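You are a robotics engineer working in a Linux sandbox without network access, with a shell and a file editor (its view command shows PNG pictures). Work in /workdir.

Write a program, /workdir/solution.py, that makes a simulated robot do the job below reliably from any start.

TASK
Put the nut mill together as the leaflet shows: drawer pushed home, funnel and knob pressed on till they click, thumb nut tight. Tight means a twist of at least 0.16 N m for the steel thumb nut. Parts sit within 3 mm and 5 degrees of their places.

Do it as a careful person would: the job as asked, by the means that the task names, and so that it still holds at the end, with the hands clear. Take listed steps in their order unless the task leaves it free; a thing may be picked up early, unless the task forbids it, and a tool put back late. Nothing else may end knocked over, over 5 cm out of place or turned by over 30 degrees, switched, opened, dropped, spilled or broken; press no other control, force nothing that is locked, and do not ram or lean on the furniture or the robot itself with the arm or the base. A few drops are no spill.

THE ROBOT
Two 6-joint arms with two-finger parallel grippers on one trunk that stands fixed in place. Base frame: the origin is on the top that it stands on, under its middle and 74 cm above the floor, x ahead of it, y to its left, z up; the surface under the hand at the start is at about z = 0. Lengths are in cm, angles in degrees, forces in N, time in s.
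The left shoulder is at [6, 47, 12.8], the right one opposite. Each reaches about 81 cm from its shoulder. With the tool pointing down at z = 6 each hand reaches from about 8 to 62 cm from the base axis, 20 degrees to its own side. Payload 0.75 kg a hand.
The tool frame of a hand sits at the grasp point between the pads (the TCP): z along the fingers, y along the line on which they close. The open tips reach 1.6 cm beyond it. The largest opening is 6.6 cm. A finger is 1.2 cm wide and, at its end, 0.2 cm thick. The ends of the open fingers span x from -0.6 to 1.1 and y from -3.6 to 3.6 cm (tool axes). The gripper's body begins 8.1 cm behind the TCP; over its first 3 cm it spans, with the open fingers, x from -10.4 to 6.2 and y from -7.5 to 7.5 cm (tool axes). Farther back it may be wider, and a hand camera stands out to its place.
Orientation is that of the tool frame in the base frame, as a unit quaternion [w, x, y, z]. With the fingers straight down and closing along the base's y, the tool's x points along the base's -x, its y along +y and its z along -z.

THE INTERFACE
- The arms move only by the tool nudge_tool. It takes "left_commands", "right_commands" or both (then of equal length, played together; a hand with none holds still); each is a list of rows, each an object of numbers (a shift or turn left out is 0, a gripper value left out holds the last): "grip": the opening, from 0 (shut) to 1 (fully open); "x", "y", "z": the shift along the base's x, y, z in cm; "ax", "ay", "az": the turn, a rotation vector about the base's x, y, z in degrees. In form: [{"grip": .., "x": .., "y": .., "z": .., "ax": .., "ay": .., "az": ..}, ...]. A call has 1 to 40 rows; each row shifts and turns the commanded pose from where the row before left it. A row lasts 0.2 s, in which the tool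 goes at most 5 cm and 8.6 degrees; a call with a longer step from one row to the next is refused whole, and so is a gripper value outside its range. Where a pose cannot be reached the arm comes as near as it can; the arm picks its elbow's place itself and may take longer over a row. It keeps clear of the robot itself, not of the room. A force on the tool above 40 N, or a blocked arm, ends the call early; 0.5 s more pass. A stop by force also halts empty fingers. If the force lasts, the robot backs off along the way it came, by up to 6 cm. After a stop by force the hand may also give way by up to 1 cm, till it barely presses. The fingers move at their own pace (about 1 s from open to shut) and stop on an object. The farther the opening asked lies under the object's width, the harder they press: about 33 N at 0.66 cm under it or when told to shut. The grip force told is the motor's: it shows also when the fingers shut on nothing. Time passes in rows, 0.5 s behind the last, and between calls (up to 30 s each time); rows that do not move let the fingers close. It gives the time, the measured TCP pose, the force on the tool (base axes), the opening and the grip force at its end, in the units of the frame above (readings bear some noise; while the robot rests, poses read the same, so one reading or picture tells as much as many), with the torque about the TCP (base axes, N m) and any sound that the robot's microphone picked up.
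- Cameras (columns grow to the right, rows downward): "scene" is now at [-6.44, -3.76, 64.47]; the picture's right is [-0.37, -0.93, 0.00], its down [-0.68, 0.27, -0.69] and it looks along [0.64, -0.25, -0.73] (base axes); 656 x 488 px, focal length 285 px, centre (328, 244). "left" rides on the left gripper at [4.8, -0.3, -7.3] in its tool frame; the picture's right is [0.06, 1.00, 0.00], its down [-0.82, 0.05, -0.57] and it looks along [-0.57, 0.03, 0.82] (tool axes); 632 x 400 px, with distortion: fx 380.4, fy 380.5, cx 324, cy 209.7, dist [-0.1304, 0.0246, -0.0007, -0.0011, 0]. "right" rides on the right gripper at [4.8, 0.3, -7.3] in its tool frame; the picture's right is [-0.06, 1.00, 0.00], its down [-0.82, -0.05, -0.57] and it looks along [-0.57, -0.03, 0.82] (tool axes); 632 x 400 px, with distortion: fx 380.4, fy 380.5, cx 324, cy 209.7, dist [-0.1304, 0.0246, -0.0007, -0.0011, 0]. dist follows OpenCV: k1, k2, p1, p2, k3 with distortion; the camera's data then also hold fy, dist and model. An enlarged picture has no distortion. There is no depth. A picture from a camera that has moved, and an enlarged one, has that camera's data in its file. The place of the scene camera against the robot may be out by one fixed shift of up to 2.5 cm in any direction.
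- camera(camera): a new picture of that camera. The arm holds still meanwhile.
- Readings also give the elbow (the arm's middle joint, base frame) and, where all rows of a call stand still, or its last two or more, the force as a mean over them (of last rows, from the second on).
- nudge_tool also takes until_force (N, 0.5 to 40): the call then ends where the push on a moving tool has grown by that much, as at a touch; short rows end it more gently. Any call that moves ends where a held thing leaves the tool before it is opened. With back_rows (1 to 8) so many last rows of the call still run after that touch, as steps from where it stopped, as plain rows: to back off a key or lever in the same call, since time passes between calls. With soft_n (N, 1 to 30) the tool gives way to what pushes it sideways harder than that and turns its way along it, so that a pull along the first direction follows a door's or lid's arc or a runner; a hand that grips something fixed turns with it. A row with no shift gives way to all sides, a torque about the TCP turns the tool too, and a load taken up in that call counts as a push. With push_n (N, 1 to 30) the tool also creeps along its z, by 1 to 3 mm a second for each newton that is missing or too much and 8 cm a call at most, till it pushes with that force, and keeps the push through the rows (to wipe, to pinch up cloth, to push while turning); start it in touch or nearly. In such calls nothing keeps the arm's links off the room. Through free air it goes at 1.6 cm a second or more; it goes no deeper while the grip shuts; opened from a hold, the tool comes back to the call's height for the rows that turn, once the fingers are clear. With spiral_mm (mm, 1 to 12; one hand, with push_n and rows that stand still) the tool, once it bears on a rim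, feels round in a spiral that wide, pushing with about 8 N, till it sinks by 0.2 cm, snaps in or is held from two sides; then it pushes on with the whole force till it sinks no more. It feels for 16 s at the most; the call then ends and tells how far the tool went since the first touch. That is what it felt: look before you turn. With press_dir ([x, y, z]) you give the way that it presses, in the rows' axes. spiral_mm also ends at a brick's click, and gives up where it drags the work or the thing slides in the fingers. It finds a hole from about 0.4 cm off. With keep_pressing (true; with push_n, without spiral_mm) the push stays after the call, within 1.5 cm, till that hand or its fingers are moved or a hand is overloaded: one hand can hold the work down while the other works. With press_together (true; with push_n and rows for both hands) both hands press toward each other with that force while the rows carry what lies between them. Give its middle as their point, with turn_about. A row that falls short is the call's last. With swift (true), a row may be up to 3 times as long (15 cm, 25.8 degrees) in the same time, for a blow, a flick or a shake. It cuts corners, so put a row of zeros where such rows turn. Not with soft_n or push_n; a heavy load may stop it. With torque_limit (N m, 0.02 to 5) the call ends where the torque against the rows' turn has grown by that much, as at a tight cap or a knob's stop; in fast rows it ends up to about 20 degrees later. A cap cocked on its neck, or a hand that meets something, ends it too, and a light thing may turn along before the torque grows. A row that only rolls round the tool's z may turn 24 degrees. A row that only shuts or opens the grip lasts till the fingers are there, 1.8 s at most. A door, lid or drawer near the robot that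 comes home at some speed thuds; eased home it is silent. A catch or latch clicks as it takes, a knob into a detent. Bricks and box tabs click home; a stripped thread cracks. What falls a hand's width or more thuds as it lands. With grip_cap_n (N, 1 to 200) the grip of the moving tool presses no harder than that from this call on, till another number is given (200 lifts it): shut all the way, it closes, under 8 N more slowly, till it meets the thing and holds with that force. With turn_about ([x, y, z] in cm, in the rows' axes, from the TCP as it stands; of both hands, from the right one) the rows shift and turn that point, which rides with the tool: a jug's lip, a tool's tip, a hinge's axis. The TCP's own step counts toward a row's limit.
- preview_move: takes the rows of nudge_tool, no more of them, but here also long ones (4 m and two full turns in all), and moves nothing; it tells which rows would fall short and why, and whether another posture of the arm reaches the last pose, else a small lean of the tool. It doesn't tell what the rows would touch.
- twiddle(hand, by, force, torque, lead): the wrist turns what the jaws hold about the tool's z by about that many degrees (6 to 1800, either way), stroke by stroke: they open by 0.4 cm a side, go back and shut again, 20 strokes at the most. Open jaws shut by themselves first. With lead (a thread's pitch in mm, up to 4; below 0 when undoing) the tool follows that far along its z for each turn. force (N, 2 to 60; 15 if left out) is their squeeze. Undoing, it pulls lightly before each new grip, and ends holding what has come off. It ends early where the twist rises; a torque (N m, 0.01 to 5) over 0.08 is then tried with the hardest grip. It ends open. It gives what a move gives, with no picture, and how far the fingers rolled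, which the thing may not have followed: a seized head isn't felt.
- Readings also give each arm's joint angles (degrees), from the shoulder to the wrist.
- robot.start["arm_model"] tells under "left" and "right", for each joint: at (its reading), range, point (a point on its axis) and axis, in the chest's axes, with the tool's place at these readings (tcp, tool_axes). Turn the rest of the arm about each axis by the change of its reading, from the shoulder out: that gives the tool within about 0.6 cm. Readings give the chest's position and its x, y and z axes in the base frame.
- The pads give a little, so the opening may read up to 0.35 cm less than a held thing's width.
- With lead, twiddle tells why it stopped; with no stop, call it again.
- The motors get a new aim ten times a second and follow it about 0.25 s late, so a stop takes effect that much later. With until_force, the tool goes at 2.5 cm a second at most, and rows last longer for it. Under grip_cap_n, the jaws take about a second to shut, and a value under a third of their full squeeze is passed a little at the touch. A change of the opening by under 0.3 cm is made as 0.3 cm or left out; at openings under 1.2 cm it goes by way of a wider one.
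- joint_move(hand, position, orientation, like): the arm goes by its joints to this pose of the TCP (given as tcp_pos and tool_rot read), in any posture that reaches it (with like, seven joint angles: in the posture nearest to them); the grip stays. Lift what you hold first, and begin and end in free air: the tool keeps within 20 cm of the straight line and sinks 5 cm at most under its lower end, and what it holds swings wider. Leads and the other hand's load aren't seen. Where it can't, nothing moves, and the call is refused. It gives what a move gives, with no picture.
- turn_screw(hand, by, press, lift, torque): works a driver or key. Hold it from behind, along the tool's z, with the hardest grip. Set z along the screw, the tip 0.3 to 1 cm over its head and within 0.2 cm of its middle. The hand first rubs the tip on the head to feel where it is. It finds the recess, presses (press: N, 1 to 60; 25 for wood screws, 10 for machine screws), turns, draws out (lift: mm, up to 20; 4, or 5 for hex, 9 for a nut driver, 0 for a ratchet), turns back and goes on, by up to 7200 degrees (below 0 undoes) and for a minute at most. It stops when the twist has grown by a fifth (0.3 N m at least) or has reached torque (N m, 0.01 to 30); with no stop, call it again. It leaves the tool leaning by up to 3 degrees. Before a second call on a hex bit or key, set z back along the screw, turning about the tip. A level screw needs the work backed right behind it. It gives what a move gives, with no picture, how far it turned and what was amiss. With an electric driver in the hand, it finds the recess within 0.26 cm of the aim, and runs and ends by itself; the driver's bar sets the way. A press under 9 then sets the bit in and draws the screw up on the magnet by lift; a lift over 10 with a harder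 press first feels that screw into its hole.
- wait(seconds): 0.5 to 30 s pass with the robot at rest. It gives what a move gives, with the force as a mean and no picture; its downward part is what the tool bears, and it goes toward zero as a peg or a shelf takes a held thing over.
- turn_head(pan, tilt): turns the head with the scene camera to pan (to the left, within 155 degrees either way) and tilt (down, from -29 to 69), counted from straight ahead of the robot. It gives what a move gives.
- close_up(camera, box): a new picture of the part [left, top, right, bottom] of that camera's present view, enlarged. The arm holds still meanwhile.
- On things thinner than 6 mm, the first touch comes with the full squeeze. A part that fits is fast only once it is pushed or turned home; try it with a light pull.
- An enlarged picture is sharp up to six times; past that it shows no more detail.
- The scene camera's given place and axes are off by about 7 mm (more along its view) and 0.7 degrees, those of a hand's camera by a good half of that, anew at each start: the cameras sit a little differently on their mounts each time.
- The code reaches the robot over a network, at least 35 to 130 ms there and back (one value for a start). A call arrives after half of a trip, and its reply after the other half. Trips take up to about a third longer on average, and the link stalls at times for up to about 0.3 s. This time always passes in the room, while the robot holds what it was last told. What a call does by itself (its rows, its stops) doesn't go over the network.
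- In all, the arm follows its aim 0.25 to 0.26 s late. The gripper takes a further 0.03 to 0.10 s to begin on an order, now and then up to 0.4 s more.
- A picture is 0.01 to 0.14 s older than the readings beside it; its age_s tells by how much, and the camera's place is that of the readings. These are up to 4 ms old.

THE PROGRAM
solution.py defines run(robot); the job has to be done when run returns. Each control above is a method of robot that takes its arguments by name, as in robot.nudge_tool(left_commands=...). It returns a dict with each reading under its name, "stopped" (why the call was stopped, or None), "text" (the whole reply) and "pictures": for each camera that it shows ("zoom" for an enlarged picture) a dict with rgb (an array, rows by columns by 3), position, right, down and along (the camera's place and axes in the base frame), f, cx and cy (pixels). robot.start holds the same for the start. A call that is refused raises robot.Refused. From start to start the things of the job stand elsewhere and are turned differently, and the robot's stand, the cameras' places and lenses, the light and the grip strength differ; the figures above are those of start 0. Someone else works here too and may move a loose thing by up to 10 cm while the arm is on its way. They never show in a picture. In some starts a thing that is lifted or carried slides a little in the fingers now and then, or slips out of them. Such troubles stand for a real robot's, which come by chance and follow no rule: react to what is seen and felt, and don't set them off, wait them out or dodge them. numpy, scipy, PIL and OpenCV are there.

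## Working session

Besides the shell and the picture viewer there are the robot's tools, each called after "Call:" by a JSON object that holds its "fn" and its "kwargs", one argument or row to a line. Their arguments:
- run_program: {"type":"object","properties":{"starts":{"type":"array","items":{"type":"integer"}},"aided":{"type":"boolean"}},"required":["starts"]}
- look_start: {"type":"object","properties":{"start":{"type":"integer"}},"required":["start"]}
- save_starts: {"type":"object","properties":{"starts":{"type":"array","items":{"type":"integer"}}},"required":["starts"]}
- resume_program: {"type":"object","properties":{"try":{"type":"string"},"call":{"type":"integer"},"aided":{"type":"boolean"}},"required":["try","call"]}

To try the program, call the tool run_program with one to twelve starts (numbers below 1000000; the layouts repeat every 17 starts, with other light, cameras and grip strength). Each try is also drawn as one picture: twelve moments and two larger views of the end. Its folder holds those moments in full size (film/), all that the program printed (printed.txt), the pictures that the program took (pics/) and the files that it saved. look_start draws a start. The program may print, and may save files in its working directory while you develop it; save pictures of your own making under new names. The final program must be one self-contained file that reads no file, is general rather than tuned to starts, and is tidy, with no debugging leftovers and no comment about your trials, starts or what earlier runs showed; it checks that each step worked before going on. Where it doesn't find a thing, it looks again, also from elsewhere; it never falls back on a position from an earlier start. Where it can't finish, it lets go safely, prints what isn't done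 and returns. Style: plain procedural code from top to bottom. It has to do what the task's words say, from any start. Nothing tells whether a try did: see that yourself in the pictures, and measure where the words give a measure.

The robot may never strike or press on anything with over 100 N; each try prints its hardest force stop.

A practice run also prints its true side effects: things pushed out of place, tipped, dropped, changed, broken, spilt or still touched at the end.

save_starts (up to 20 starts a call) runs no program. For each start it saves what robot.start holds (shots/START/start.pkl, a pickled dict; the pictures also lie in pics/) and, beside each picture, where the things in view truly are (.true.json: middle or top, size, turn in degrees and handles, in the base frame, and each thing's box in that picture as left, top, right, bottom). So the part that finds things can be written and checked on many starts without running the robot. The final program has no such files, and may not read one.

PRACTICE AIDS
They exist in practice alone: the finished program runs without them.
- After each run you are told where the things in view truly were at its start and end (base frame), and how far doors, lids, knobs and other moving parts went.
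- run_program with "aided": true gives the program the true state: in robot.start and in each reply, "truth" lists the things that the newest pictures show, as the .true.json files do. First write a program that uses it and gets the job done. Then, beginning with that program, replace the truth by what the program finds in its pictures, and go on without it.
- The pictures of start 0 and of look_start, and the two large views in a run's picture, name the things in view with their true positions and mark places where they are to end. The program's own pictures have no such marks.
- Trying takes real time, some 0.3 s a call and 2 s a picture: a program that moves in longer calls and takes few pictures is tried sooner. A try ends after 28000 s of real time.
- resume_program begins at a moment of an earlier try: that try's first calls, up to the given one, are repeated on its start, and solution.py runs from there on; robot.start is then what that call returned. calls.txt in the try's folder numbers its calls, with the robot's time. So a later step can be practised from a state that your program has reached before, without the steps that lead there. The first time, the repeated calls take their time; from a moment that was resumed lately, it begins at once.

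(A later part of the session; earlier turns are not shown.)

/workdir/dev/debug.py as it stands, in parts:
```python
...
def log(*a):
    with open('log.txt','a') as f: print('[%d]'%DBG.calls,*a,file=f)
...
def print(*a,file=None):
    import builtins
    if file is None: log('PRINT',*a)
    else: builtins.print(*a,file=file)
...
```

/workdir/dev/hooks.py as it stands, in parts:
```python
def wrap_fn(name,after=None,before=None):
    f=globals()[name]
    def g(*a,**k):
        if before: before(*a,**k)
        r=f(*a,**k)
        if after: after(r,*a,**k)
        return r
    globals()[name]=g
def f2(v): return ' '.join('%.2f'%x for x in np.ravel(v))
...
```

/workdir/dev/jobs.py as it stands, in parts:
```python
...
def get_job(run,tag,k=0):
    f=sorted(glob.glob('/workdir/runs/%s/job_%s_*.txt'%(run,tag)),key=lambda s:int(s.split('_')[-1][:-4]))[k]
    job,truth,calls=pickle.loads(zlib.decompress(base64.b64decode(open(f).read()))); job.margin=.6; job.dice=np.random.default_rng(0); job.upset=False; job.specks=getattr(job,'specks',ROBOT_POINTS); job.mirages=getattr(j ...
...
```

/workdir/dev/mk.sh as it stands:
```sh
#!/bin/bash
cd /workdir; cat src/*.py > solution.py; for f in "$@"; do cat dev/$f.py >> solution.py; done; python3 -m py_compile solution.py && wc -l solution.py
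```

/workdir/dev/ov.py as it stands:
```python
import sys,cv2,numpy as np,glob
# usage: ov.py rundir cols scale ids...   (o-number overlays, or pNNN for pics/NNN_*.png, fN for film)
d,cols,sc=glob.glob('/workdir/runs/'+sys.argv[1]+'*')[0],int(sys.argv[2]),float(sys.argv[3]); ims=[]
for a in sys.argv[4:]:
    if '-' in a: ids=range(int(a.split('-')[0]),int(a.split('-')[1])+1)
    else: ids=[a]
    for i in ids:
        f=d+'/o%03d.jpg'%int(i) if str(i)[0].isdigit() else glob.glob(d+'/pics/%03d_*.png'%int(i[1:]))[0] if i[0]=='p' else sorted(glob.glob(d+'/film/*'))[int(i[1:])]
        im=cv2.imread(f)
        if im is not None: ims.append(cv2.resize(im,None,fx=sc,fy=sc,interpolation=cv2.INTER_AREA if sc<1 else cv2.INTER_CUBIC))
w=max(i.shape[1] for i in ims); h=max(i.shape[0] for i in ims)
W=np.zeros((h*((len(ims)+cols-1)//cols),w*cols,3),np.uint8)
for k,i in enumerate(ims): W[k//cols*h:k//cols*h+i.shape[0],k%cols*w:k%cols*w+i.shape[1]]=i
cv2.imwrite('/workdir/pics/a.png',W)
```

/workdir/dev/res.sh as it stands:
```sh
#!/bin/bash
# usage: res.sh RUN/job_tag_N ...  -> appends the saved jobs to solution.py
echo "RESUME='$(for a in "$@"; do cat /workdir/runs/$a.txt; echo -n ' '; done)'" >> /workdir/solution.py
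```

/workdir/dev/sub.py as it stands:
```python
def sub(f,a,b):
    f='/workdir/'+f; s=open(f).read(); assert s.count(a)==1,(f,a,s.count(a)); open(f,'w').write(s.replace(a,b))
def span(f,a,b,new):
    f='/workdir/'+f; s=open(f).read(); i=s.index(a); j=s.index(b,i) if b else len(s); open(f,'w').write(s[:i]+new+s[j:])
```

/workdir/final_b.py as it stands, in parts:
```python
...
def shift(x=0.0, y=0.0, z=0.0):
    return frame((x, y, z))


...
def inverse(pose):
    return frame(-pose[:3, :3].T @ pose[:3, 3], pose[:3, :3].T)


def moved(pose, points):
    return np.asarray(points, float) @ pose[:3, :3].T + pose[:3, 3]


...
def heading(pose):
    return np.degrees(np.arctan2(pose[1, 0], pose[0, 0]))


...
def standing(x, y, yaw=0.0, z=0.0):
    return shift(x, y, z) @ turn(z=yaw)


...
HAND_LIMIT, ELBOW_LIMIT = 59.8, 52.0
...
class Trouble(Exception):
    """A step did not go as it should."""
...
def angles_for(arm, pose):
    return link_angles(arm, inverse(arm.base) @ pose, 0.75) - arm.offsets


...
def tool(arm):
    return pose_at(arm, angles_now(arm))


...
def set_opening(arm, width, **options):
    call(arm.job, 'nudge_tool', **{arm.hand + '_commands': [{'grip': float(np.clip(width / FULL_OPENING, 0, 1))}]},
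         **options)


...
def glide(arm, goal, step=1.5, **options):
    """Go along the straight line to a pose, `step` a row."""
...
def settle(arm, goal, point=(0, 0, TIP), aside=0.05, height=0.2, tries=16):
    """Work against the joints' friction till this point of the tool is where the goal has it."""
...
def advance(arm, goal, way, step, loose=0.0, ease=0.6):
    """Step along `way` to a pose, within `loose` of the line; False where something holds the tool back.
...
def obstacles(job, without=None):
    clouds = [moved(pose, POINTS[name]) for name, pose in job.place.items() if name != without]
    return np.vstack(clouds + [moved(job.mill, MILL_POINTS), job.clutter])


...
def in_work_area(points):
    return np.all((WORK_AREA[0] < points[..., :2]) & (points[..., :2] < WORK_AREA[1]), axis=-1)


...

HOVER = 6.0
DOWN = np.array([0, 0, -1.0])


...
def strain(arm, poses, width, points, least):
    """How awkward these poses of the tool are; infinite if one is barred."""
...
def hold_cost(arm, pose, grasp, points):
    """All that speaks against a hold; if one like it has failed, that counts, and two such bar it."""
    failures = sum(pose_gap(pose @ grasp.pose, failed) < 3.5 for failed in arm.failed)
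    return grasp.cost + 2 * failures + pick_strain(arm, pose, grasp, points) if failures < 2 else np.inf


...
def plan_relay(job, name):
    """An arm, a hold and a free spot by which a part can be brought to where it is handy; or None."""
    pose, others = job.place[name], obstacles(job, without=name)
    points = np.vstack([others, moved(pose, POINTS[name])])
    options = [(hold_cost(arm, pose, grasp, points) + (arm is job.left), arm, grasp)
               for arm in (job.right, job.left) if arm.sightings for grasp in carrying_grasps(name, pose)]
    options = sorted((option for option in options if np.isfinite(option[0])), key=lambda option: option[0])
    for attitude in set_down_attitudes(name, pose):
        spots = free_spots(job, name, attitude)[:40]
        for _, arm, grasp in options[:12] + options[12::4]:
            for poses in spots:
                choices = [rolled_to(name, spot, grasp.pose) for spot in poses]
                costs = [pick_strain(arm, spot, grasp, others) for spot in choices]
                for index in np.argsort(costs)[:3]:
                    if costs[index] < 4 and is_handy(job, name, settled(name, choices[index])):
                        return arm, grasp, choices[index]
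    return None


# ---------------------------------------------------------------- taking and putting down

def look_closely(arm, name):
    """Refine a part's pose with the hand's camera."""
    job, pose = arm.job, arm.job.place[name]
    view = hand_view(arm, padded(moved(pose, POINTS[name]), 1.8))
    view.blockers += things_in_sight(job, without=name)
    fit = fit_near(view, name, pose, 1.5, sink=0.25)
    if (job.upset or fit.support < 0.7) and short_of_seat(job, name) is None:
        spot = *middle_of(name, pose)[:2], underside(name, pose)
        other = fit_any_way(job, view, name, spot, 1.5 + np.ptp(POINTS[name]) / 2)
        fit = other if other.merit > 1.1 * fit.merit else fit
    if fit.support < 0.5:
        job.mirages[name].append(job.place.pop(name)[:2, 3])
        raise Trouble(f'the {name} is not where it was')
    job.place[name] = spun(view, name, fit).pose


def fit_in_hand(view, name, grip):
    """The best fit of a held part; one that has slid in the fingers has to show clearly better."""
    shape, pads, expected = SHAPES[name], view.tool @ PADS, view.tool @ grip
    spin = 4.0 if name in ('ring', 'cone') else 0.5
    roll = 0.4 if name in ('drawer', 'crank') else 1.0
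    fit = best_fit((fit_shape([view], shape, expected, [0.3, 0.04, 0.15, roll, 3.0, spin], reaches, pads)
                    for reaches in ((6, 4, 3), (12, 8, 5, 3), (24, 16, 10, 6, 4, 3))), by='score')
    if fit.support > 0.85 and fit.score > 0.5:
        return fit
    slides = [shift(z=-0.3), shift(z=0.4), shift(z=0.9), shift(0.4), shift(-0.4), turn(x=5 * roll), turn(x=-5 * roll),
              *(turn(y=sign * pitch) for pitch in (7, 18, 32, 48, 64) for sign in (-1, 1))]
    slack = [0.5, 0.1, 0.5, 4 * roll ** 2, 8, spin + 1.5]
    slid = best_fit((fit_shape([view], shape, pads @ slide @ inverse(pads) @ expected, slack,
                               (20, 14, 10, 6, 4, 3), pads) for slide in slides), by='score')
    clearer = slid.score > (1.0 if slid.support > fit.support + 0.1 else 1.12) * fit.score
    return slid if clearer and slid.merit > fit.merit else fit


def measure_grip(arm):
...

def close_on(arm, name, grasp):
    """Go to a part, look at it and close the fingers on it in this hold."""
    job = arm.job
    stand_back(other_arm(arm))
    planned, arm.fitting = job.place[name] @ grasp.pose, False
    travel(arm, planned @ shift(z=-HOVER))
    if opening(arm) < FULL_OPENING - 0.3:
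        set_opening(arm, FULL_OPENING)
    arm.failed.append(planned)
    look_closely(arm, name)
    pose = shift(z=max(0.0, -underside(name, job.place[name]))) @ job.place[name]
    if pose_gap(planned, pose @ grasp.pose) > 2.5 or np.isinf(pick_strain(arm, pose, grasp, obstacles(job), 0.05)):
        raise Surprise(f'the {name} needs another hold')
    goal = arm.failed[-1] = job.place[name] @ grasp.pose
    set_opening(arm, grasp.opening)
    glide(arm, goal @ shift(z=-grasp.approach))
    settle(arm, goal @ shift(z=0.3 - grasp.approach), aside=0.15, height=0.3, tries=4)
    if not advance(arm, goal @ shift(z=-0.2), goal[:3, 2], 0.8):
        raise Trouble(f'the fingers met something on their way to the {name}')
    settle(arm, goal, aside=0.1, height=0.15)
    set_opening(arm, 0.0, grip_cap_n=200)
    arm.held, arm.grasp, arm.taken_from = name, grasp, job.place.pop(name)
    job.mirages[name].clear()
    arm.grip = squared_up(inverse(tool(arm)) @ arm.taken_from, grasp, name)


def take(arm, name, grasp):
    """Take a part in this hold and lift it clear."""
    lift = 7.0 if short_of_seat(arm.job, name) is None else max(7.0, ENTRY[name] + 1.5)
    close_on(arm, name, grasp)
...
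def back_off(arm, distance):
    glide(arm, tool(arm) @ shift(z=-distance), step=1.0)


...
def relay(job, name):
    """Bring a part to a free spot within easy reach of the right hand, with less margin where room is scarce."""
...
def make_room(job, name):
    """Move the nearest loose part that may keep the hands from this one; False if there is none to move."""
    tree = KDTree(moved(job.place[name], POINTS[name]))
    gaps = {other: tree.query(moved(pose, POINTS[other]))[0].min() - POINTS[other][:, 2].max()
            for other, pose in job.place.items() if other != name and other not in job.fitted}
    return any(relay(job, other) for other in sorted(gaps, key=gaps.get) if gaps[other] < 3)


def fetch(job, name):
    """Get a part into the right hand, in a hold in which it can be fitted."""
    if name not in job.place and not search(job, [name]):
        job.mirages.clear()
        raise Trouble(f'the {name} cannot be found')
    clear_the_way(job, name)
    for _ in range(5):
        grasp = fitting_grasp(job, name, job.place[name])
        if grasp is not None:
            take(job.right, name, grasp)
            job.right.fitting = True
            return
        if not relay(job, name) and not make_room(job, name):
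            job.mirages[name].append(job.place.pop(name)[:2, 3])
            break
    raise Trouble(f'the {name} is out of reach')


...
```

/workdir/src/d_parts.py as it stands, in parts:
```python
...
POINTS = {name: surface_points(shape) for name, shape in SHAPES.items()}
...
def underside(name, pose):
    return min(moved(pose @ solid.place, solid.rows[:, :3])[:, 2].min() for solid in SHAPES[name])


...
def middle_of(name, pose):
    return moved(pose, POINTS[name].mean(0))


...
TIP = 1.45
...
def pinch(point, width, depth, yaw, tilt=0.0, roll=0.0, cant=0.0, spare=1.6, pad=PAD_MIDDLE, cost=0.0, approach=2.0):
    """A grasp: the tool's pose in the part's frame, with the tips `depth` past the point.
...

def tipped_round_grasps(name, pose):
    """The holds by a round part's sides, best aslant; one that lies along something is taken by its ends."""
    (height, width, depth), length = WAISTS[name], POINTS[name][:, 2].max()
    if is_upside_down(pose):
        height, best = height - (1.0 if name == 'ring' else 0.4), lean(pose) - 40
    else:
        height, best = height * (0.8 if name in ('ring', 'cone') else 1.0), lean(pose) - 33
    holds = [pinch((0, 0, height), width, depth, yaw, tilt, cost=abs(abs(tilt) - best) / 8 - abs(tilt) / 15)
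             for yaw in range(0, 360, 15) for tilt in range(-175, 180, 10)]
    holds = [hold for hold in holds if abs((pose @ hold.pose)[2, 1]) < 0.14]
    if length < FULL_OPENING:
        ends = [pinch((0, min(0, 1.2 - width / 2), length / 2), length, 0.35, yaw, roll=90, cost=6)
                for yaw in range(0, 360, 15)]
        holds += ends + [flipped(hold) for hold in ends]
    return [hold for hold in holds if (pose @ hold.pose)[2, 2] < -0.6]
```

View /workdir/runs/066_start242/film.png

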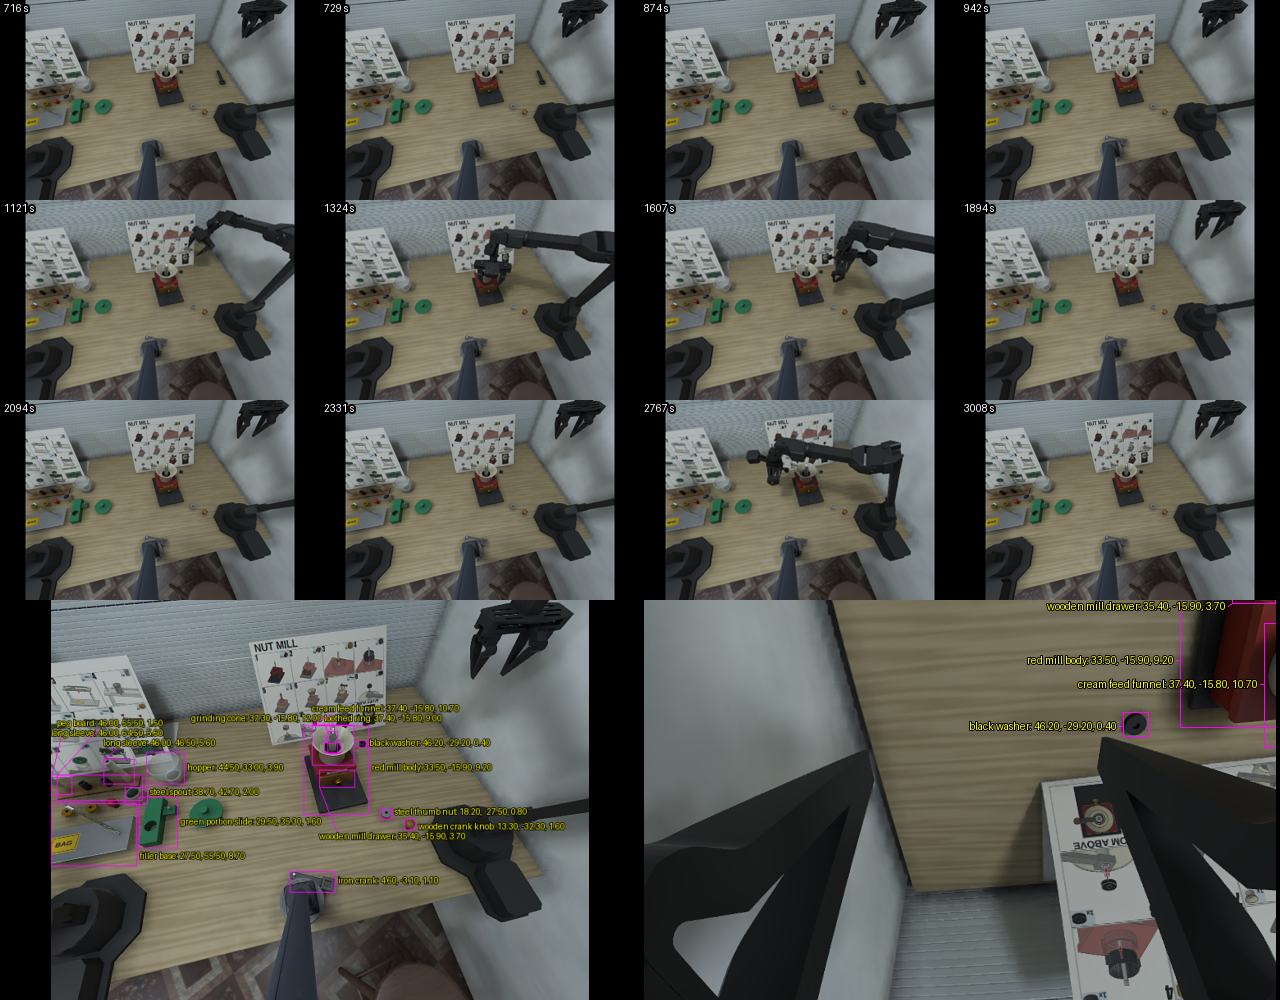

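```bash
cd /workdir && python3 - <<'EOF'
import pickle,numpy as np
f=open('runs/066_start242/calls.pkl','rb'); C=[]
while True:
    try: C.append(pickle.load(f))
    except EOFError: break
for i in range(70,80):
    c,k,r=C[i]; print(i+1,c,len(k.get('right_commands',[])),r['right_tcp_pos'],r['right_tool_rot'],r['right_gripper_width'],r['right_grip_force'],r['right_wrist_force'],r['stopped'])
print(C[76][2]['text'][:900])
print([ {a:round(b,1) for a,b in row.items()} for row in C[76][1]['right_commands'][28:40]])
EOF
python3 dev/ov.py 066_start242 2 0.9 7 8 12 31; grep -n "ROBOT" src/*.py | head -20
```

```text
71 nudge_tool 2 [34.99, -52.93, 2.25] [0.158, 0.017, 0.976, -0.148] 2.9 0.1 [4.2, -1.2, -3.3] None
72 nudge_tool 2 [34.74, -52.88, 2.24] [0.151, 0.017, 0.977, -0.148] 2.9 0.1 [0.0, -0.9, -6.3] None
73 nudge_tool 2 [35.07, -52.84, 2.48] [0.16, 0.015, 0.976, -0.147] 2.9 0.0 [2.1, -0.8, -3.8] None
74 nudge_tool 1 [35.12, -52.89, 2.52] [0.162, 0.016, 0.975, -0.149] 1.89 33.4 [0.7, -1.1, -0.6] None
75 nudge_tool 6 [34.9, -52.79, 9.22] [0.157, 0.016, 0.976, -0.149] 1.89 32.7 [1.8, -0.3, -5.9] None
src/e_arm.py:14:ROBOT = [lathe([(0, 0), (6.5, 0), (6.5, 1), (4, 3), (0, 3)], step=1.5),
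src/e_arm.py:20:ROBOT_POINTS = surface_points(ROBOT, 1.5)
src/f_look.py:43:    view.blockers = [(ROBOT, np.eye(4))] + arm_blockers(job.left) + arm_blockers(job.right)
src/g_find.py:110:                       + [moved(job.mill, MILL_POINTS), ROBOT_POINTS])
src/g_find.py:303:    job.clutter = np.vstack([points[np.unique(np.round(points / 1.5), axis=0, return_index=True)[1]], ROBOT_POINTS])
src/g_find.py:346:    taken = hidden(things_in_sight(job) + [(ROBOT, np.eye(4))], cells, (30, -15, 1e4))
src/g_find.py:366:                view.blockers.append((ROBOT, np.eye(4)))
src/j_main.py:191:                          place={}, fitted=[], clutter=ROBOT_POINTS, specks=ROBOT_POINTS, mirages=defaultdict(list),Traceback (most recent call last):
  File "<stdin>", line 7, in <module>
KeyError: 'right_tcp_pos'
```

View /workdir/pics/a.png

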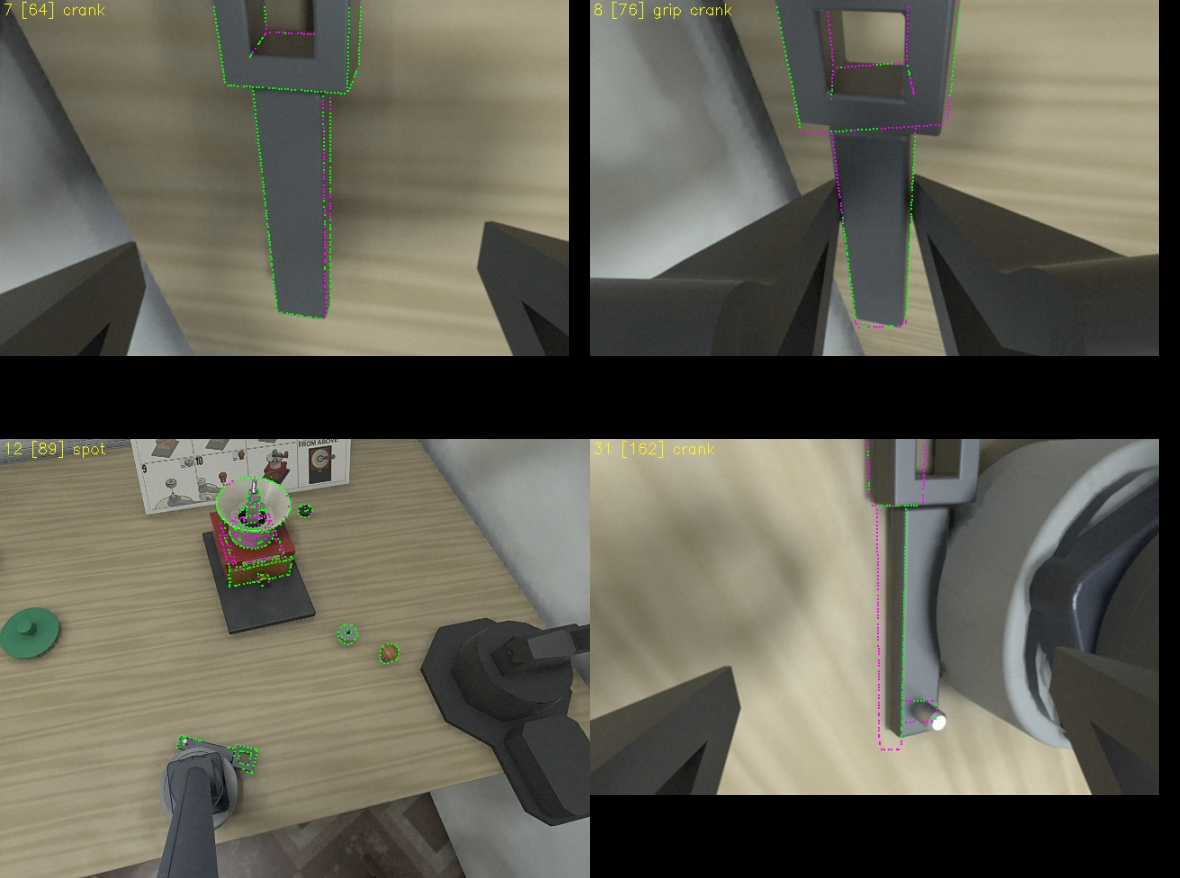

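```bash
cd /workdir && python3 - <<'EOF'
import pickle,numpy as np
f=open('runs/066_start242/calls.pkl','rb'); C=[]
while True:
    try: C.append(pickle.load(f))
    except EOFError: break
for i in range(75,80):
    c,k,r=C[i]
    if 'right_tcp_pos' in r: print(i+1,c,len(k.get('right_commands',[])),r['right_tcp_pos'],r['right_tool_rot'],r['right_gripper_width'],r['right_grip_force'],r['right_wrist_force'],r['stopped'])
print([l for l in C[76][2]['text'].split('\n') if not l.startswith(('left','right_','chest'))])
print([ [round(b,1) for a,b in row.items()] for row in C[76][1]['right_commands'][26:40]])
EOF
sed -n 1,34p src/e_arm.py; sed -n 100,345p src/e_arm.py
```

```text
77 nudge_tool 36 [12.18, -11.84, 7.11] [0.16, -0.272, 0.948, 0.043] 0.0 26.9 [0.0, 0.9, 1.5] stopped in row 34 (right hand): the held thing left the tool; the commanded pose is now the measured one
78 nudge_tool 1 [12.19, -11.84, 7.11] [0.16, -0.271, 0.948, 0.044] 1.2 0.0 [1.9, 0.0, 0.8] None
79 nudge_tool 7 [10.62, -12.83, 11.54] [0.157, -0.274, 0.948, 0.039] 1.2 0.0 [0.5, 1.2, -4.7] None
80 nudge_tool 21 [10.81, -12.86, 29.16] [0.157, -0.274, 0.948, 0.041] 1.2 0.0 [0.3, 0.3, -4.7] None
['time: 924.4', "right joints allow a turn about the tool's z of: [100.0, -240.0]", 'head pan, tilt: [-12.1, 59.9]', 'stopped in row 34 (right hand): the held thing left the tool; the commanded pose is now the measured one']
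[[0.1, 0.4, -2.5, 0.0, -0.3, -0.1], [0.0, 0.2, -2.5, 0.0, -0.1, -0.0], [-0.0, -0.0, -2.5, 0.0, -0.0, 0.0], [-0.1, -0.2, -2.5, -0.0, 0.1, 0.1], [-0.1, -0.4, -2.4, -0.0, 0.3, 0.2], [-0.2, -0.6, -2.4, -0.1, 0.4, 0.2], [-0.1, -0.5, -1.4, -0.1, 0.3, 0.1], [-0.1, -0.2, -0.6, -0.0, 0.2, 0.1], [0.0, 0.0, 0.0, 0.0, 0.0, 0.0], [0.0, 0.0, 0.0, 0.0, 0.0, 0.0]]


# ---------------------------------------------------------------- the arms
# Angles are waist, shoulder, elbow, forearm roll, wrist pitch and wrist roll. The motors' readings
# are off by arm.offsets, which is measured on the mill; all poses here are the true ones.

UPPER_ARM, ELBOW_OFFSET, FOREARM, HAND = 30.0, 5.955, 30.0, 19.97
JOINT_LOW = np.array([-120, -98, 31, -100, 15, -166])
JOINT_HIGH = np.array([120, 66, 172, 100, 121, 166])
JOINT_PLAY = np.array([0.14, 0.4, 0.18, 0.1, 0.12, 0.1])
REST = np.array([0.0, -18, 88, 0, 108, 0])
HAND_LIMIT, ELBOW_LIMIT = 59.8, 52.0
WELL_BENT = 42.0  # an elbow that is nearly straight may snap through and lock
ROBOT = [lathe([(0, 0), (6.5, 0), (6.5, 1), (4, 3), (0, 3)], step=1.5),
         lathe([(0, 0), (2.5, 0), (2.5, 40), (0, 40)], step=1.5, place=turn(y=-13))] + [
    solid for y in (-47, 47) for solid in (
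        lathe([(0, 0), (10.8, 0), (10.8, 2), (0, 2)], step=1.5, place=shift(6, y)),
        lathe([(0, 2), (7.5, 2), (7.5, 9), (5.5, 15), (0, 15)], step=1.5, place=shift(6, y)),
        block((-15, 0), (y - 6, y + 6), (0, 7), step=1.5))]
ROBOT_POINTS = surface_points(ROBOT, 1.5)


class Trouble(Exception):
    """A step did not go as it should."""


class Surprise(Trouble):
    """A closer look calls for a new plan; nothing has been touched."""


# A picture that shows too little can also make a computation fail.
MISHAPS = (Trouble, ValueError, LookupError, ArithmeticError, cv2.error)



def borne(angles):
    """The aims at which the soft joints bear the arm's weight at these angles."""
    upper, fore, hand = np.sin(np.radians([angles[1] + 11, angles[1:3].sum(), angles[[1, 2, 4]].sum()]))
    return angles - [0, 1.23 * upper + 0.34 * fore, 0.58 * fore + 0.09 * hand, 0, 0.15 * hand, 0]


def play_rows(arm, path, may_stop=False, **options):
    """Move on from where the arm is through these joint angles, one row each.

    A joint only follows once its aim leads it by its play, so the aim jumps where a joint turns round.
    """
    lead, last = arm.lead, angles_now(arm)
    aims = [borne(last) + lead]
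    for angles in path:
        moving = np.abs(angles - last) > 0.04
        lead, last = np.where(moving, np.sign(angles - last) * JOINT_PLAY, lead), np.where(moving, angles, last)
        aims.append(borne(angles) + lead)
    poses = [links(arm, angles)[1] for angles in aims + aims[-1:]]
    rows = [dict(zip(('x', 'y', 'z', 'ax', 'ay', 'az'),
                     map(float, np.r_[new[:3, 3] - old[:3, 3], numbers(new @ inverse(old))[3:]])))
            for old, new in zip(poses, poses[1:])]
    for first in range(0, len(rows), 40):
        call(arm.job, 'nudge_tool', **{arm.hand + '_commands': rows[first:first + 40]}, **options)
        if arm.job.reply['stopped']:
            arm.lead = np.zeros(6)
            if 'left the tool' in arm.job.reply['stopped']:
                arm.held = None
            elif may_stop:
                return False
            raise Trouble(f"the {arm.hand} arm was stopped: {arm.job.reply['stopped']}")
    arm.lead = np.clip(lead + path[-1] - angles_now(arm), -JOINT_PLAY, JOINT_PLAY)
    return True


def call(job, control, **arguments):
    """Use a control and keep its readings, and whether it was heard to click."""
    try:
        reply = getattr(job.robot, control)(**arguments)
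    except job.robot.Refused as refusal:
        raise Trouble(f'{control} was refused: {refusal}') from None
    job.reply = {**job.reply, **reply}
    heard = ' '.join(line for line in reply['text'].splitlines() if line.startswith('heard'))
    job.clicks += 'click' in heard or 'snap' in heard
    return reply


def set_opening(arm, width, **options):
    call(arm.job, 'nudge_tool', **{arm.hand + '_commands': [{'grip': float(np.clip(width / FULL_OPENING, 0, 1))}]},
         **options)


def between(start, goal, share):
    """The pose part of the way along the straight line."""
    rotation = turn(*share * numbers(goal @ inverse(start))[3:])[:3, :3] @ start[:3, :3]
    return frame(start[:3, 3] + share * (goal[:3, 3] - start[:3, 3]), rotation)


def glide(arm, goal, step=1.5, **options):
    """Go along the straight line to a pose, `step` a row."""
    start = tool(arm)
    count = 1 + int(max(np.linalg.norm(goal[:3, 3] - start[:3, 3]) / step,
                        np.linalg.norm(numbers(goal @ inverse(start))[3:]) / 5))
    path = [angles_for(arm, between(start, goal, (i + 1) / count)) for i in range(count)]
    return play_rows(arm, path, **options)


def settle(arm, goal, point=(0, 0, TIP), aside=0.05, height=0.2, tries=16):
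    """Work against the joints' friction till this point of the tool is where the goal has it."""
    aim = moved(tool(arm), point)
    for left in range(tries, -1, -1):
        now, angles = tool(arm), angles_now(arm)
        miss = moved(goal, point) - moved(now, point)
        sideways, turned = np.hypot(*miss[:2]), np.linalg.norm(numbers(goal @ inverse(now))[3:])
        if abs(miss[2]) < height and turned < 1.0 and sideways < max(aside, 0.2):
            if sideways < aside:
                return True
            wrist = moved(now, (0, 0, -HAND))
            lever = moved(now, point) - wrist
            swing = turn_about(wrist, *np.degrees(np.cross(lever, miss * [1, 1, 0]) / dot(lever, lever)))
            step = angles_for(arm, swing @ now) - angles
        else:
            step = angles_for(arm, goal) - angles
        if not left or np.linalg.norm(aim - moved(now, point)) > 1.3:
            break
        angles += np.clip(step, -2, 2)
        aim += moved(pose_at(arm, angles), point) - moved(now, point)
        play_rows(arm, [angles])
    return False


def force(arm):
    return np.array(arm.job.reply[arm.hand + '_wrist_force'])


def advance(arm, goal, way, step, loose=0.0, ease=0.6):
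    """Step along `way` to a pose, within `loose` of the line; False where something holds the tool back.

    The joints are soft, so how far the tool falls behind is a measure of its push: some 15 N a centimetre.
    Of that push the share `ease` is taken off again at a stop.
    """
    behind = 0.0
    for _ in range(80):
        now = tool(arm)
        left = (goal - now)[:3, 3] @ way
        if left < 0.08:
            return True
        on_line, stride = shift(*-left * way) @ goal, min(step, left + 0.05)
        share = max(0.0, 1 - loose / (pose_gap(now, on_line) + 1e-6))
        glide(arm, shift(*stride * way) @ between(now, on_line, share), 0.5)
        behind = max(0.0, behind + stride - (tool(arm) - now)[:3, 3] @ way)
        push = -force(arm) @ way
        if behind + 0.05 * push > 0.85 and (push > 8 or behind > 1.4):
            break
    glide(arm, shift(*-ease * behind * way) @ tool(arm))
    return False


# ---------------------------------------------------------------- keeping clear of things

FOREARM_HULL = np.array([[(-3.5, 3.5, -4, 4, 0), (-3.5, 3.5, -4, 4, FOREARM)]], float)


def obstacles(job, without=None):
    clouds = [moved(pose, POINTS[name]) for name, pose in job.place.items() if name != without]
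    return np.vstack(clouds + [moved(job.mill, MILL_POINTS), job.clutter])


def hull_distance(hulls, points):
    """The least distance from the points to the hulls; below zero if one lies inside."""
    if not len(points):
        return np.inf
    back, front = hulls[:, :1], hulls[:, 1:]
    share = np.clip((points[:, 2] - back[..., 4]) / (front[..., 4] - back[..., 4]), 0, 1)
    x0, x1, y0, y1 = np.moveaxis(back[..., :4] + share[..., None] * (front - back)[..., :4], -1, 0)
    x, y, z = points.T
    gaps = np.stack([np.maximum(x0 - x, x - x1), np.maximum(y0 - y, y - y1),
                     np.maximum(back[..., 4] - z, z - front[..., 4])])
    return np.min(np.linalg.norm(np.maximum(gaps, 0), axis=0) + np.minimum(gaps.max(0), 0))


def loaded_hulls(arm):
    """The hand's hulls as it is now, with boxes round the pieces of what it holds."""
    hulls = list(hand_hulls(opening(arm), arm.job.margin))
    if arm.held is not None:
        cloud = moved(arm.grip, POINTS[arm.held])
        cells = np.floor((cloud - cloud.min(0)) / 4) @ [1, 10, 100]
        for piece in (cloud[cells == cell] for cell in np.unique(cells)):
            (x0, y0, z0), (x1, y1, z1) = piece.min(0) - 0.1, piece.max(0) + 0.1
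            hulls.append([(x0, x1, y0, y1, z0), (x0, x1, y0, y1, z1)])
    return np.array(hulls)


def clearance(arm, angles, hulls, points, low=False, leeway=0.0):
    """How far hand and forearm keep from the points, the room's sides and, unless working low, the table."""
    if overreach(arm, angles) > leeway:
        return -np.inf
    forearm, pose = (arm.base @ each for each in links(arm, angles + arm.offsets))
    corners = moved(pose, hulls[..., [[0, 2, 4], [0, 3, 4], [1, 2, 4], [1, 3, 4]]].reshape(-1, 3))
    if low and corners[:, 2].min() < -0.05:
        return -np.inf
    local = moved(inverse(pose), points)
    near = (np.abs(local[:, :2]).max(1) < 16) & (local[:, 2] < hulls[..., 4].max() + 4)
    high = points[:, 2] > min(forearm[2, 3], pose[2, 3] - HAND * pose[2, 2]) - 8
    return min(4.0, 4.0 if low else corners[:, 2].min(), HAND_LIMIT - np.abs(corners[:, 1]).max(),
               hull_distance(hulls, local[near]), hull_distance(FOREARM_HULL, moved(inverse(forearm), points[high])))


def raised(arm, angles, height):
    """Joint angles that take the tool up to this height, as nearly as the arm can."""
    pose = pose_at(arm, angles)
    pose = shift(z=max(0.0, height - pose[2, 3])) @ pose
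    inward = unit((arm.shoulder - pose[:3, 3]) * [1, 1, 0])
    for _ in range(30):
        higher = angles_for(arm, pose)
        if higher[2] < WELL_BENT:
            pose = shift(*inward) @ pose
        elif abs(links(arm, higher)[0][1, 3]) > ELBOW_LIMIT - 0.3:
            pose = shift(*-inward) @ pose
        else:
            break
    higher[5] = angles[5] + wrap(higher[5] - angles[5])
    return np.clip(higher, JOINT_LOW, JOINT_HIGH)


def joint_line(arm, start, goal, step=3.0, swing=6.2):
    """Rows from one set of joint angles to another, slow at both ends."""
    poses = [links(arm, each)[1] for each in np.linspace(start, goal, 9)]
    pace = max(max(np.linalg.norm(b[:3, 3] - a[:3, 3]) / step, np.linalg.norm(numbers(inverse(a) @ b)[3:]) / swing)
               for a, b in zip(poses, poses[1:]))
    steps = np.r_[0.4, np.ones(int(8 * pace)), 0.6, 0.25]
    return list(start + np.outer(np.cumsum(steps) / steps.sum(), goal - start))


def path_is_clear(arm, path, hulls, points, margin):
    """Whether the rows keep a margin from things, or near their ends as much as those do."""
    ends = [angles_now(arm), path[-1]]
    leeway = overreach(arm, ends[0]) + 0.3
    rooms = [max(clearance(arm, end, hulls, points, leeway=leeway), -1.0) - 0.3 for end in ends]
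    for angles in path:
        away = [pose_gap(pose_at(arm, end), pose_at(arm, angles)) for end in ends]
        need = min(margin, *(room + 0.2 * max(0.0, gone - 4) for room, gone in zip(rooms, away)))
        if away[0] > 2 and clearance(arm, angles, hulls, points, leeway=leeway) < need:
            return False
    return True


def clear_path(arm, goal):
    """A clear path to these joint angles, direct if it can be, else over the top of things; or None."""
    start, hulls, points = angles_now(arm), loaded_hulls(arm), obstacles(arm.job)
    routes = [[]]
    for height in (12, 18, 24, 29, 34):
        up, down = raised(arm, start, height), raised(arm, goal, height)
        routes += [[up], [down], [up, down]]
    routes += [[up, np.r_[up[0], REST[1:]], np.r_[down[0], REST[1:]], down]]
    for margin, step in ((3.0, 3.0), (1.2, 1.5), (0.2, 1.0)):
        for route in routes:
            stops = [start, *route, goal]
            path = [row for a, b in zip(stops, stops[1:]) if np.abs(b - a).max() > 0.01
                    for row in joint_line(arm, a, b, step)] + [goal]
            if path_is_clear(arm, path, hulls, points, margin):
                return path
    return None


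def plan_path(arm, goal):
    path = clear_path(arm, goal)
    if path is None:
        raise Trouble(f'the {arm.hand} arm has no clear way')
    return path


def travel(arm, goal, **options):
    """Go by a clear path to a pose."""
    play_rows(arm, plan_path(arm, angles_for(arm, goal)), **options)


def stand_back(arm):
    """Take the arm to its own side, out of the scene camera's sight."""
    hulls, points = loaded_hulls(arm), obstacles(arm.job)
    inward = -np.sign(arm.shoulder[1])
    rests = [REST + (inward * waist, 0, 0, 0, 0, roll) for waist in (0, 12) for roll in (0, 90, -90)]
    rest = max(rests, key=lambda angles: clearance(arm, angles, hulls, points))
    if np.abs(angles_now(arm) - rest)[:5].max() > 3:
        play_rows(arm, plan_path(arm, rest))
```

```bash
cd /workdir && cp -r src src_v8 && sed -n 1,14p src/g_find.py && sed -n 100,147p src/g_find.py && sed -n 150,178p src/i_fit.py && cat dev/jobs.py dev/sub.py && diff <(sed -n '/^def carrying_grasps/,/^def tipped_round/p' final_b.py) <(sed -n '/^def carrying_grasps/,/^def tipped_round/p' src/d_parts.py); ls runs/066_start242 | grep job
```

```text
# ---------------------------------------------------------------- finding the parts

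WORK_AREA = np.array([[-3.0, -58.0], [58.0, 30.0]])
HEAP_SLOPE = 1.4
KNOWN, TABLE, WARM, SHADE, DARK, PALE = range(6)
WARM_PARTS = ('drawer', 'bush', 'knob')


def in_work_area(points):
    return np.all((WORK_AREA[0] < points[..., :2]) & (points[..., :2] < WORK_AREA[1]), axis=-1)


                 for yaw in range(0, PERIOD[name], 5)]
        best = max(turns, key=lambda each: (each.support - 0.5) * each.count + 2 * (each is turns[0]))
        pose = fit.pose if is_tipped(fit.pose) else best.pose
        fit = fit_shape([view], SHAPES[name], best.pose, [0.05, 0.05, 0.05, 0, 0, 0], (3,))
        fit.pose = pose
    return fit


def is_beside_something(job, name, pose, gap):
    others = np.vstack([moved(at, POINTS[other]) for other, at in job.place.items() if other != name]
                       + [moved(job.mill, MILL_POINTS), ROBOT_POINTS])
    return KDTree(moved(pose, POINTS[name])).query(others, distance_upper_bound=gap)[0].min() < gap


def fit_aslant(view, name, fit, floor):
    """The best fit of a part that is propped up on something, beginning from its level fit."""
    for angles, yaws in (((8, 16, 24, 33), (-10, -5, 0, 5, 10)), ((3, 7), (-2, 0, 2))):
        middle = middle_of(name, fit.pose)
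        swings = [turn_about(middle, *angle * turn(z=way)[:3, 0]) @ turn_about(middle, z=yaw) for angle in angles
                  for way in range(0, 360, 30) for yaw in (yaws if period(name, fit.pose) else [0])]
        poses = [on_floor(name, swing @ fit.pose, floor) for swing in swings]
        other = fit_among(view, name, poses, 1 + np.ptp(POINTS[name]) / 5, [1, 1, 0.15, 3, 3, 3])
        fit = best_fit([fit, other], by='merit')
    return spun(view, name, fit)


def ways_to_rest(job, name, spot):
    """The poses in which a part may rest on a spot, and the yaws to try each at; after a mishap it may have tipped."""
    poses = [shift(*spot) @ resting(name, attitude) for attitude in [UPRIGHT] + TIPPED[name] * job.upset]
    return [(pose, range(0, period(name, pose) or 1, 5 if np.ptp(POINTS[name]) > 10 else 10)) for pose in poses]


def fit_any_way(job, view, name, spot, radius):
    """The best fit of a part that rests near a spot, in whichever way."""
    fits = []
    for pose, yaws in ways_to_rest(job, name, spot):
        fit = fit_near(view, name, pose, radius, yaws)
        if fit.support > 0.35:
            fit = spun(view, name, best_fit([fit, fit_near(view, name, fit.pose, 1.0, sink=0.15)], by='merit'))
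            if job.upset and fit.support < 0.85 and is_beside_something(job, name, fit.pose, 2.5):
                other = fit_aslant(view, name, fit, spot[2])
                if (other.support > max(0.7, fit.support + 0.1) and other.merit > 1.25 * fit.merit
                        and is_beside_something(job, name, other.pose, 1.5)):
                    fit = other
            fit.merit *= 0.85 if is_tipped(pose) else 1.0
            fits.append(fit)
    return best_fit(fits, by='merit')

        roll_wrist(arm, 150, 10, torque_limit=0.15)
    let_go(arm, max(4.0, SHAFT_TOP + 2 - moved(tool(arm), (0, 0, TIP))[2]))


def push_pose(job, point, direction, width, yaws, tilts):
    """The best pose of the right hand that has its fingertips at a point and leans toward a direction."""
    arm, points = job.right, obstacles(job, without='drawer')
    poses = [shift(*point) @ turn(z=direction + yaw) @ turn(y=180 - tilt * np.cos(np.radians(yaw)))
             @ shift(-PAD_MIDDLE, 0, -TIP) for yaw in yaws for tilt in tilts]
    return min(poses, key=lambda pose: strain(arm, [pose @ shift(z=-1), pose @ shift(z=-HOVER)], width, points, -0.3))


def push_drawer(arm, out):
    """Ease the drawer home with the fingertips on either side of its knob."""
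    job, seat = arm.job, arm.job.mill @ SEATS['drawer']
    way = seat[:3, 0]
    home = push_pose(job, moved(seat, (-1.3, 0, 2.2)), heading(seat), 4.8, (0, 180), (35,))
    travel(arm, shift(z=4) @ shift(*-(out + 1.5) * way) @ home)
    set_opening(arm, 4.8)
    glide(arm, shift(*-(out + 1.5) * way) @ home)
    settle(arm, shift(*-(out + 0.8) * way) @ home, aside=0.15)
    advance(arm, shift(*-0.8 * way) @ home, way, 0.6, loose=0.1)
    advance(arm, shift(*0.7 * way) @ home, way, 0.2, loose=0.35)
    job.place['drawer'] = seat
    glide(arm, shift(*-2.5 * way) @ tool(arm))
    back_off(arm, 5)


def press_on(arm, name, stride):
exec(open('/workdir/dev/views.py').read())
import base64
def get_job(run,tag,k=0):
    f=sorted(glob.glob('/workdir/runs/%s/job_%s_*.txt'%(run,tag)),key=lambda s:int(s.split('_')[-1][:-4]))[k]
    job,truth,calls=pickle.loads(zlib.decompress(base64.b64decode(open(f).read()))); job.margin=.6; job.dice=np.random.default_rng(0); job.upset=False; job.specks=getattr(job,'specks',ROBOT_POINTS); job.mirages=getattr(job,'mirages',defaultdict(list)); return job
def why(arm,pose,width,job):
    a=angles_for(arm,pose); h=hand_hulls(width,job.margin)
    if overreach(arm,a): return 'range %s el %.0f'%(np.round(a),links(arm,a)[0][1,3])
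    out={}
    for n,p in [('mill',moved(job.mill,MILL_POINTS)),('clutter',job.clutter)]+[(n,moved(p,POINTS[n])) for n,p in job.place.items()]:
        c=clearance(arm,a,h,p,low=True)
        if c<1: out[n]=round(float(c),2)
    return out if len(out)<9 else 'wall/table'
def get_calls(run):
    f=open('/workdir/runs/%s/calls.pkl'%run,'rb'); C=[None]
    while 1:
        try: C.append(pickle.load(f))
        except EOFError: return C
def trace(job,run,a,b,hand='right'):
    arm=getattr(job,hand)
    for i,(c,k,r) in list(enumerate(get_calls(run)[1:],1))[a-1:b]:
        if c=='nudge_tool' and hand+'_commands' in k:
            job.reply=r; rows=k[hand+'_commands']; d=np.array([sum(x.get(n,0) for x in rows) for n in 'xyz'])
            print(i,len(rows),d,moved(tool(arm),(0,0,TIP)),np.array(r[hand+'_wrist_force']).round(),opening(arm),why(arm,tool(arm),opening(arm),job))
def sub(f,a,b):
    f='/workdir/'+f; s=open(f).read(); assert s.count(a)==1,(f,a,s.count(a)); open(f,'w').write(s.replace(a,b))
def span(f,a,b,new):
    f='/workdir/'+f; s=open(f).read(); i=s.index(a); j=s.index(b,i) if b else len(s); open(f,'w').write(s[:i]+new+s[j:])
6a7
>     cants = range(-24, 25, 8) if name == 'crank' else (0,)
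9c10,11
<         holds += [pinch((4, 0, 0.6), 1.76, 0.5, 0, tilt, spare=1.1) for tilt in (-165, 180, 165)]
---
>         holds += [pinch((4, 0, 0.6), 1.76, 0.5, 0, tilt, cant=cant, spare=1.1)
>                   for tilt in (-150, -165, 180, 165, 150) for cant in cants]
13,14c15,16
<         holds = [pinch((along, edge, height), width, depth, 0, tilt, roll=-90 * up, cost=along - 3.4)
<                  for along in (3.4, 4.8) for tilt in (0, -15, 15)]
---
>         holds = [pinch((along, edge, height), width, depth, 0, tilt, -90 * up, cant, cost=along - 3.4)
>                  for along in (3.4, 4.8) for tilt in (0, -15, 15) for cant in cants]
job_crank_102.txt
job_crank_119.txt
job_crank_162.txt
job_crank_181.txt
job_crank_286.txt
job_crank_297.txt
job_crank_313.txt
job_crank_356.txt
job_crank_62.txt
job_crank_91.txt
```

```bash
cd /workdir && python3 - <<'EOF'
exec(open('dev/sub.py').read())
b=open('final_b.py').read()
old=b[b.index('def carrying_grasps'):b.index('def tipped_round_grasps')]
span('src/d_parts.py','def carrying_grasps','def tipped_round_grasps',old)
sub('src/h_hold.py','''def close_on(arm, name, grasp):
    """Go to a part, look at it and close the fingers on it in this hold."""
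''','''def reach_for(arm, name, grasp):
    """Go to a part, look at it and bring the fingers down to where this hold has them."""
''')
sub('src/h_hold.py','''    settle(arm, goal, aside=0.1, height=0.15)
    set_opening(arm, 0.0, grip_cap_n=200)
    arm.held, arm.grasp, arm.taken_from = name, grasp, job.place.pop(name)
''','''    settle(arm, goal, aside=0.1, height=0.15)


def close_on(arm, name, grasp):
    """Close the fingers on a part in this hold."""
    job = arm.job
    reach_for(arm, name, grasp)
    set_opening(arm, 0.0, grip_cap_n=200)
    arm.held, arm.grasp, arm.taken_from = name, grasp, job.place.pop(name)
''')
sub('src/h_hold.py','''HOVER = 6.0
''','''HOVER = 6.0
STROKE = 8.0
''')
sub('src/h_hold.py','''                        return arm, grasp, choices[index]
    return None

''','''                        return arm, grasp, choices[index]
    return None


def room_at(tree, points):
    """How far points lie, seen from above, from those of the tree and from the room's sides."""
    return np.minimum(tree.query(points[..., :2])[0], HAND_LIMIT - np.abs(points[..., 1]))


def strokes(job, name):
    """Frames just behind a part, along whose x it can be pushed into the open; the most promising first."""
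    pose, others = job.place[name], obstacles(job, without=name)
    cloud, floor, found = moved(pose, POINTS[name]), max(0.0, underside(name, pose)), []
    tree = KDTree(others[np.abs(others[:, 2] - floor - 6.3) < 6, :2])
    for bearing, aside in itertools.product(range(0, 360, 15), (0, -2, 2, -4, 4)):
        line = standing(*middle_of(name, pose)[:2], bearing, floor + 0.3) @ shift(y=aside)
        x, y, _ = moved(inverse(line), cloud).T
        cramped = [np.sum(room_at(tree, cloud + gone * line[:3, 0]) < 1) for gone in np.linspace(0, STROKE, 5)]
        end = moved(line, (STROKE, 0, 0))
        if y.min() < -0.7 < 0.7 < y.max() and max(cramped) == cramped[0] and not cramped[-1] and in_work_area(end):
            found.append((abs(aside) / 2 - room_at(tree, end), line @ shift(x[np.abs(y) < 0.7].min() - 1.2)))
    return [start for _, start in sorted(found, key=lambda stroke: stroke[0])]


def plan_push(job, name):
    """An arm, a place for its shut fingers beside a part and a way to push, which free the part; or None."""
    pose, others = job.place[name], obstacles(job, without=name)
    points = np.vstack([others, moved(pose, POINTS[name])])
    arms = [arm for arm in (job.right, job.left) if arm.sightings]
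    for start in strokes(job, name):
        way, options = start[:3, 0], []
        for arm, yaw, tilt, cant in itertools.product(arms, range(0, 360, 45), (0, -20, 20, -40, 40), (0, -20, 20)):
            touch = pinch((0, 0, 0), 0.0, 0.0, yaw, tilt, cant=cant, spare=0.0, approach=3.0)
            path = [shift(*gone * way) @ start @ touch.pose for gone in np.linspace(0, STROKE, 4)]
            touch.pose = inverse(pose) @ path[0]
            cost = hold_cost(arm, pose, touch, points)
            if np.isfinite(cost):
                options.append((cost + strain(arm, path, 0.0, others, 0.3), arm, touch))
        cost, arm, touch = min(options, key=lambda option: option[0], default=(np.inf, None, None))
        if np.isfinite(cost):
            return arm, touch, way
    return None

''')
open('src/h_hold.py','a').write('''

def push_clear(job, name):
    """Push a part that leaves the fingers no room out into the open; False if there is no way to."""
    plan = plan_push(job, name)
    if plan is None:
        return False
    arm, touch, way = plan
    reach_for(arm, name, touch)
    advance(arm, shift(*STROKE * way) @ job.place.pop(name) @ touch.pose, way, 1.0, loose=0.1)
    glide(arm, shift(*-way) @ tool(arm))
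    back_off(arm, 5)
    return True
''')
sub('src/j_main.py','''        if not relay(job, name) and not make_room(job, name):
            job.mirages''','''        if not relay(job, name) and not make_room(job, name):
            if push_clear(job, name):
                raise Trouble(f'the {name} first had to be pushed into the open')
            job.mirages''')
EOF
cat >> dev/hooks.py <<'EOF'
wrap_fn('plan_push',lambda r,job,name:log('PRINT push',name,r[0].hand,f2(moved(job.place[name]@r[1].pose,(0,0,TIP))),'z',f2((job.place[name]@r[1].pose)[:3,2]),'way',f2(r[2])) if r else log('NOWAY push',name))
EOF
dev/mk.sh; cat > dev/t42.py <<'EOF'
exec(open('/workdir/dev/jobs.py').read())
import time
for k in (0,1):
    job=get_job('066_start242','crank',k); name='crank'
    print(job.place[name].round(2), middle_of(name,job.place[name]))
    t=time.time(); S=strokes(job,name); print(len(S),time.time()-t,[(s[:2,3].round(1).tolist(),round(heading(s))) for s in S[:8]])
    r=plan_push(job,name); print(time.time()-t)
    if r: at=job.place[name]@r[1].pose; print(r[0].hand,moved(at,(0,0,TIP)).round(1),at[:3,:3].round(2),r[2].round(2),angles_for(r[0],at).round())
EOF
export OMP_NUM_THREADS=1 OPENBLAS_NUM_THREADS=1; python3 dev/t42.py
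```

```text
2457 solution.py
[[  0.99  -0.09   0.09  30.98]
 [ -0.09  -1.    -0.01 -52.88]
 [  0.09   0.    -1.     1.54]
 [  0.     0.     0.     1.  ]] [ 34.8  -53.23   0.97]
53 0.21335220336914062 [([34.8, -55.4], 90), ([34.2, -55.3], 75), ([35.4, -55.5], 105), ([32.1, -55.7], 75), ([37.5, -55.7], 105), ([36.8, -55.5], 90), ([32.8, -55.7], 90), ([33.6, -55.4], 60)]
2.6412224769592285
right [ 28.2 -53.9   0.2] [[-0.   -1.   -0.  ]
 [-0.94  0.   -0.34]
 [ 0.34  0.   -0.94]] [0.71 0.71 0.  ] [  1.  -6. 146. -29.  45. -70.]
[[ 0.44 -0.9   0.    2.75]
 [ 0.9   0.44  0.   -6.58]
 [ 0.    0.    1.   -0.03]
 [ 0.    0.    0.    1.  ]] [ 4.41 -3.19  0.86]
39 0.0791323184967041 [([2.6, -2.1], -30), ([2.7, -1.5], -45), ([2.3, -2.6], -15), ([3.1, -0.9], -60), ([1.9, -3.2], 0), ([3.7, 0.4], -45), ([3.6, -0.1], -75), ([0.8, -4.3], -15)]
3.5790750980377197
right [-0.2 -7.2  0.3] [[-1.    0.    0.  ]
 [ 0.    0.94  0.34]
 [-0.    0.34 -0.94]] [1. 0. 0.] [101.  10. 123.  -7.  27. 105.]
```

```bash
cd /workdir && awk '($2>872 && $2<880)||($2>938 && $2<945)' runs/066_start242/calls.txt | tr '\n' ';'; dev/mk.sh debug hooks; dev/res.sh 066_start242/job_crank_62 066_start242/job_crank_91
```

```text
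479 873.3 s nudge_tool;480 873.4 s close_up;481 873.9 s camera;482 874.0 s close_up;483 874.3 s close_up;484 879.2 s close_up;509 939.9 s nudge_tool;510 940.0 s close_up;511 940.4 s close_up;512 941.6 s camera;513 941.8 s close_up;514 942.0 s close_up;515 942.1 s close_up;516 942.3 s close_up;517 942.6 s close_up;2635 solution.py
```

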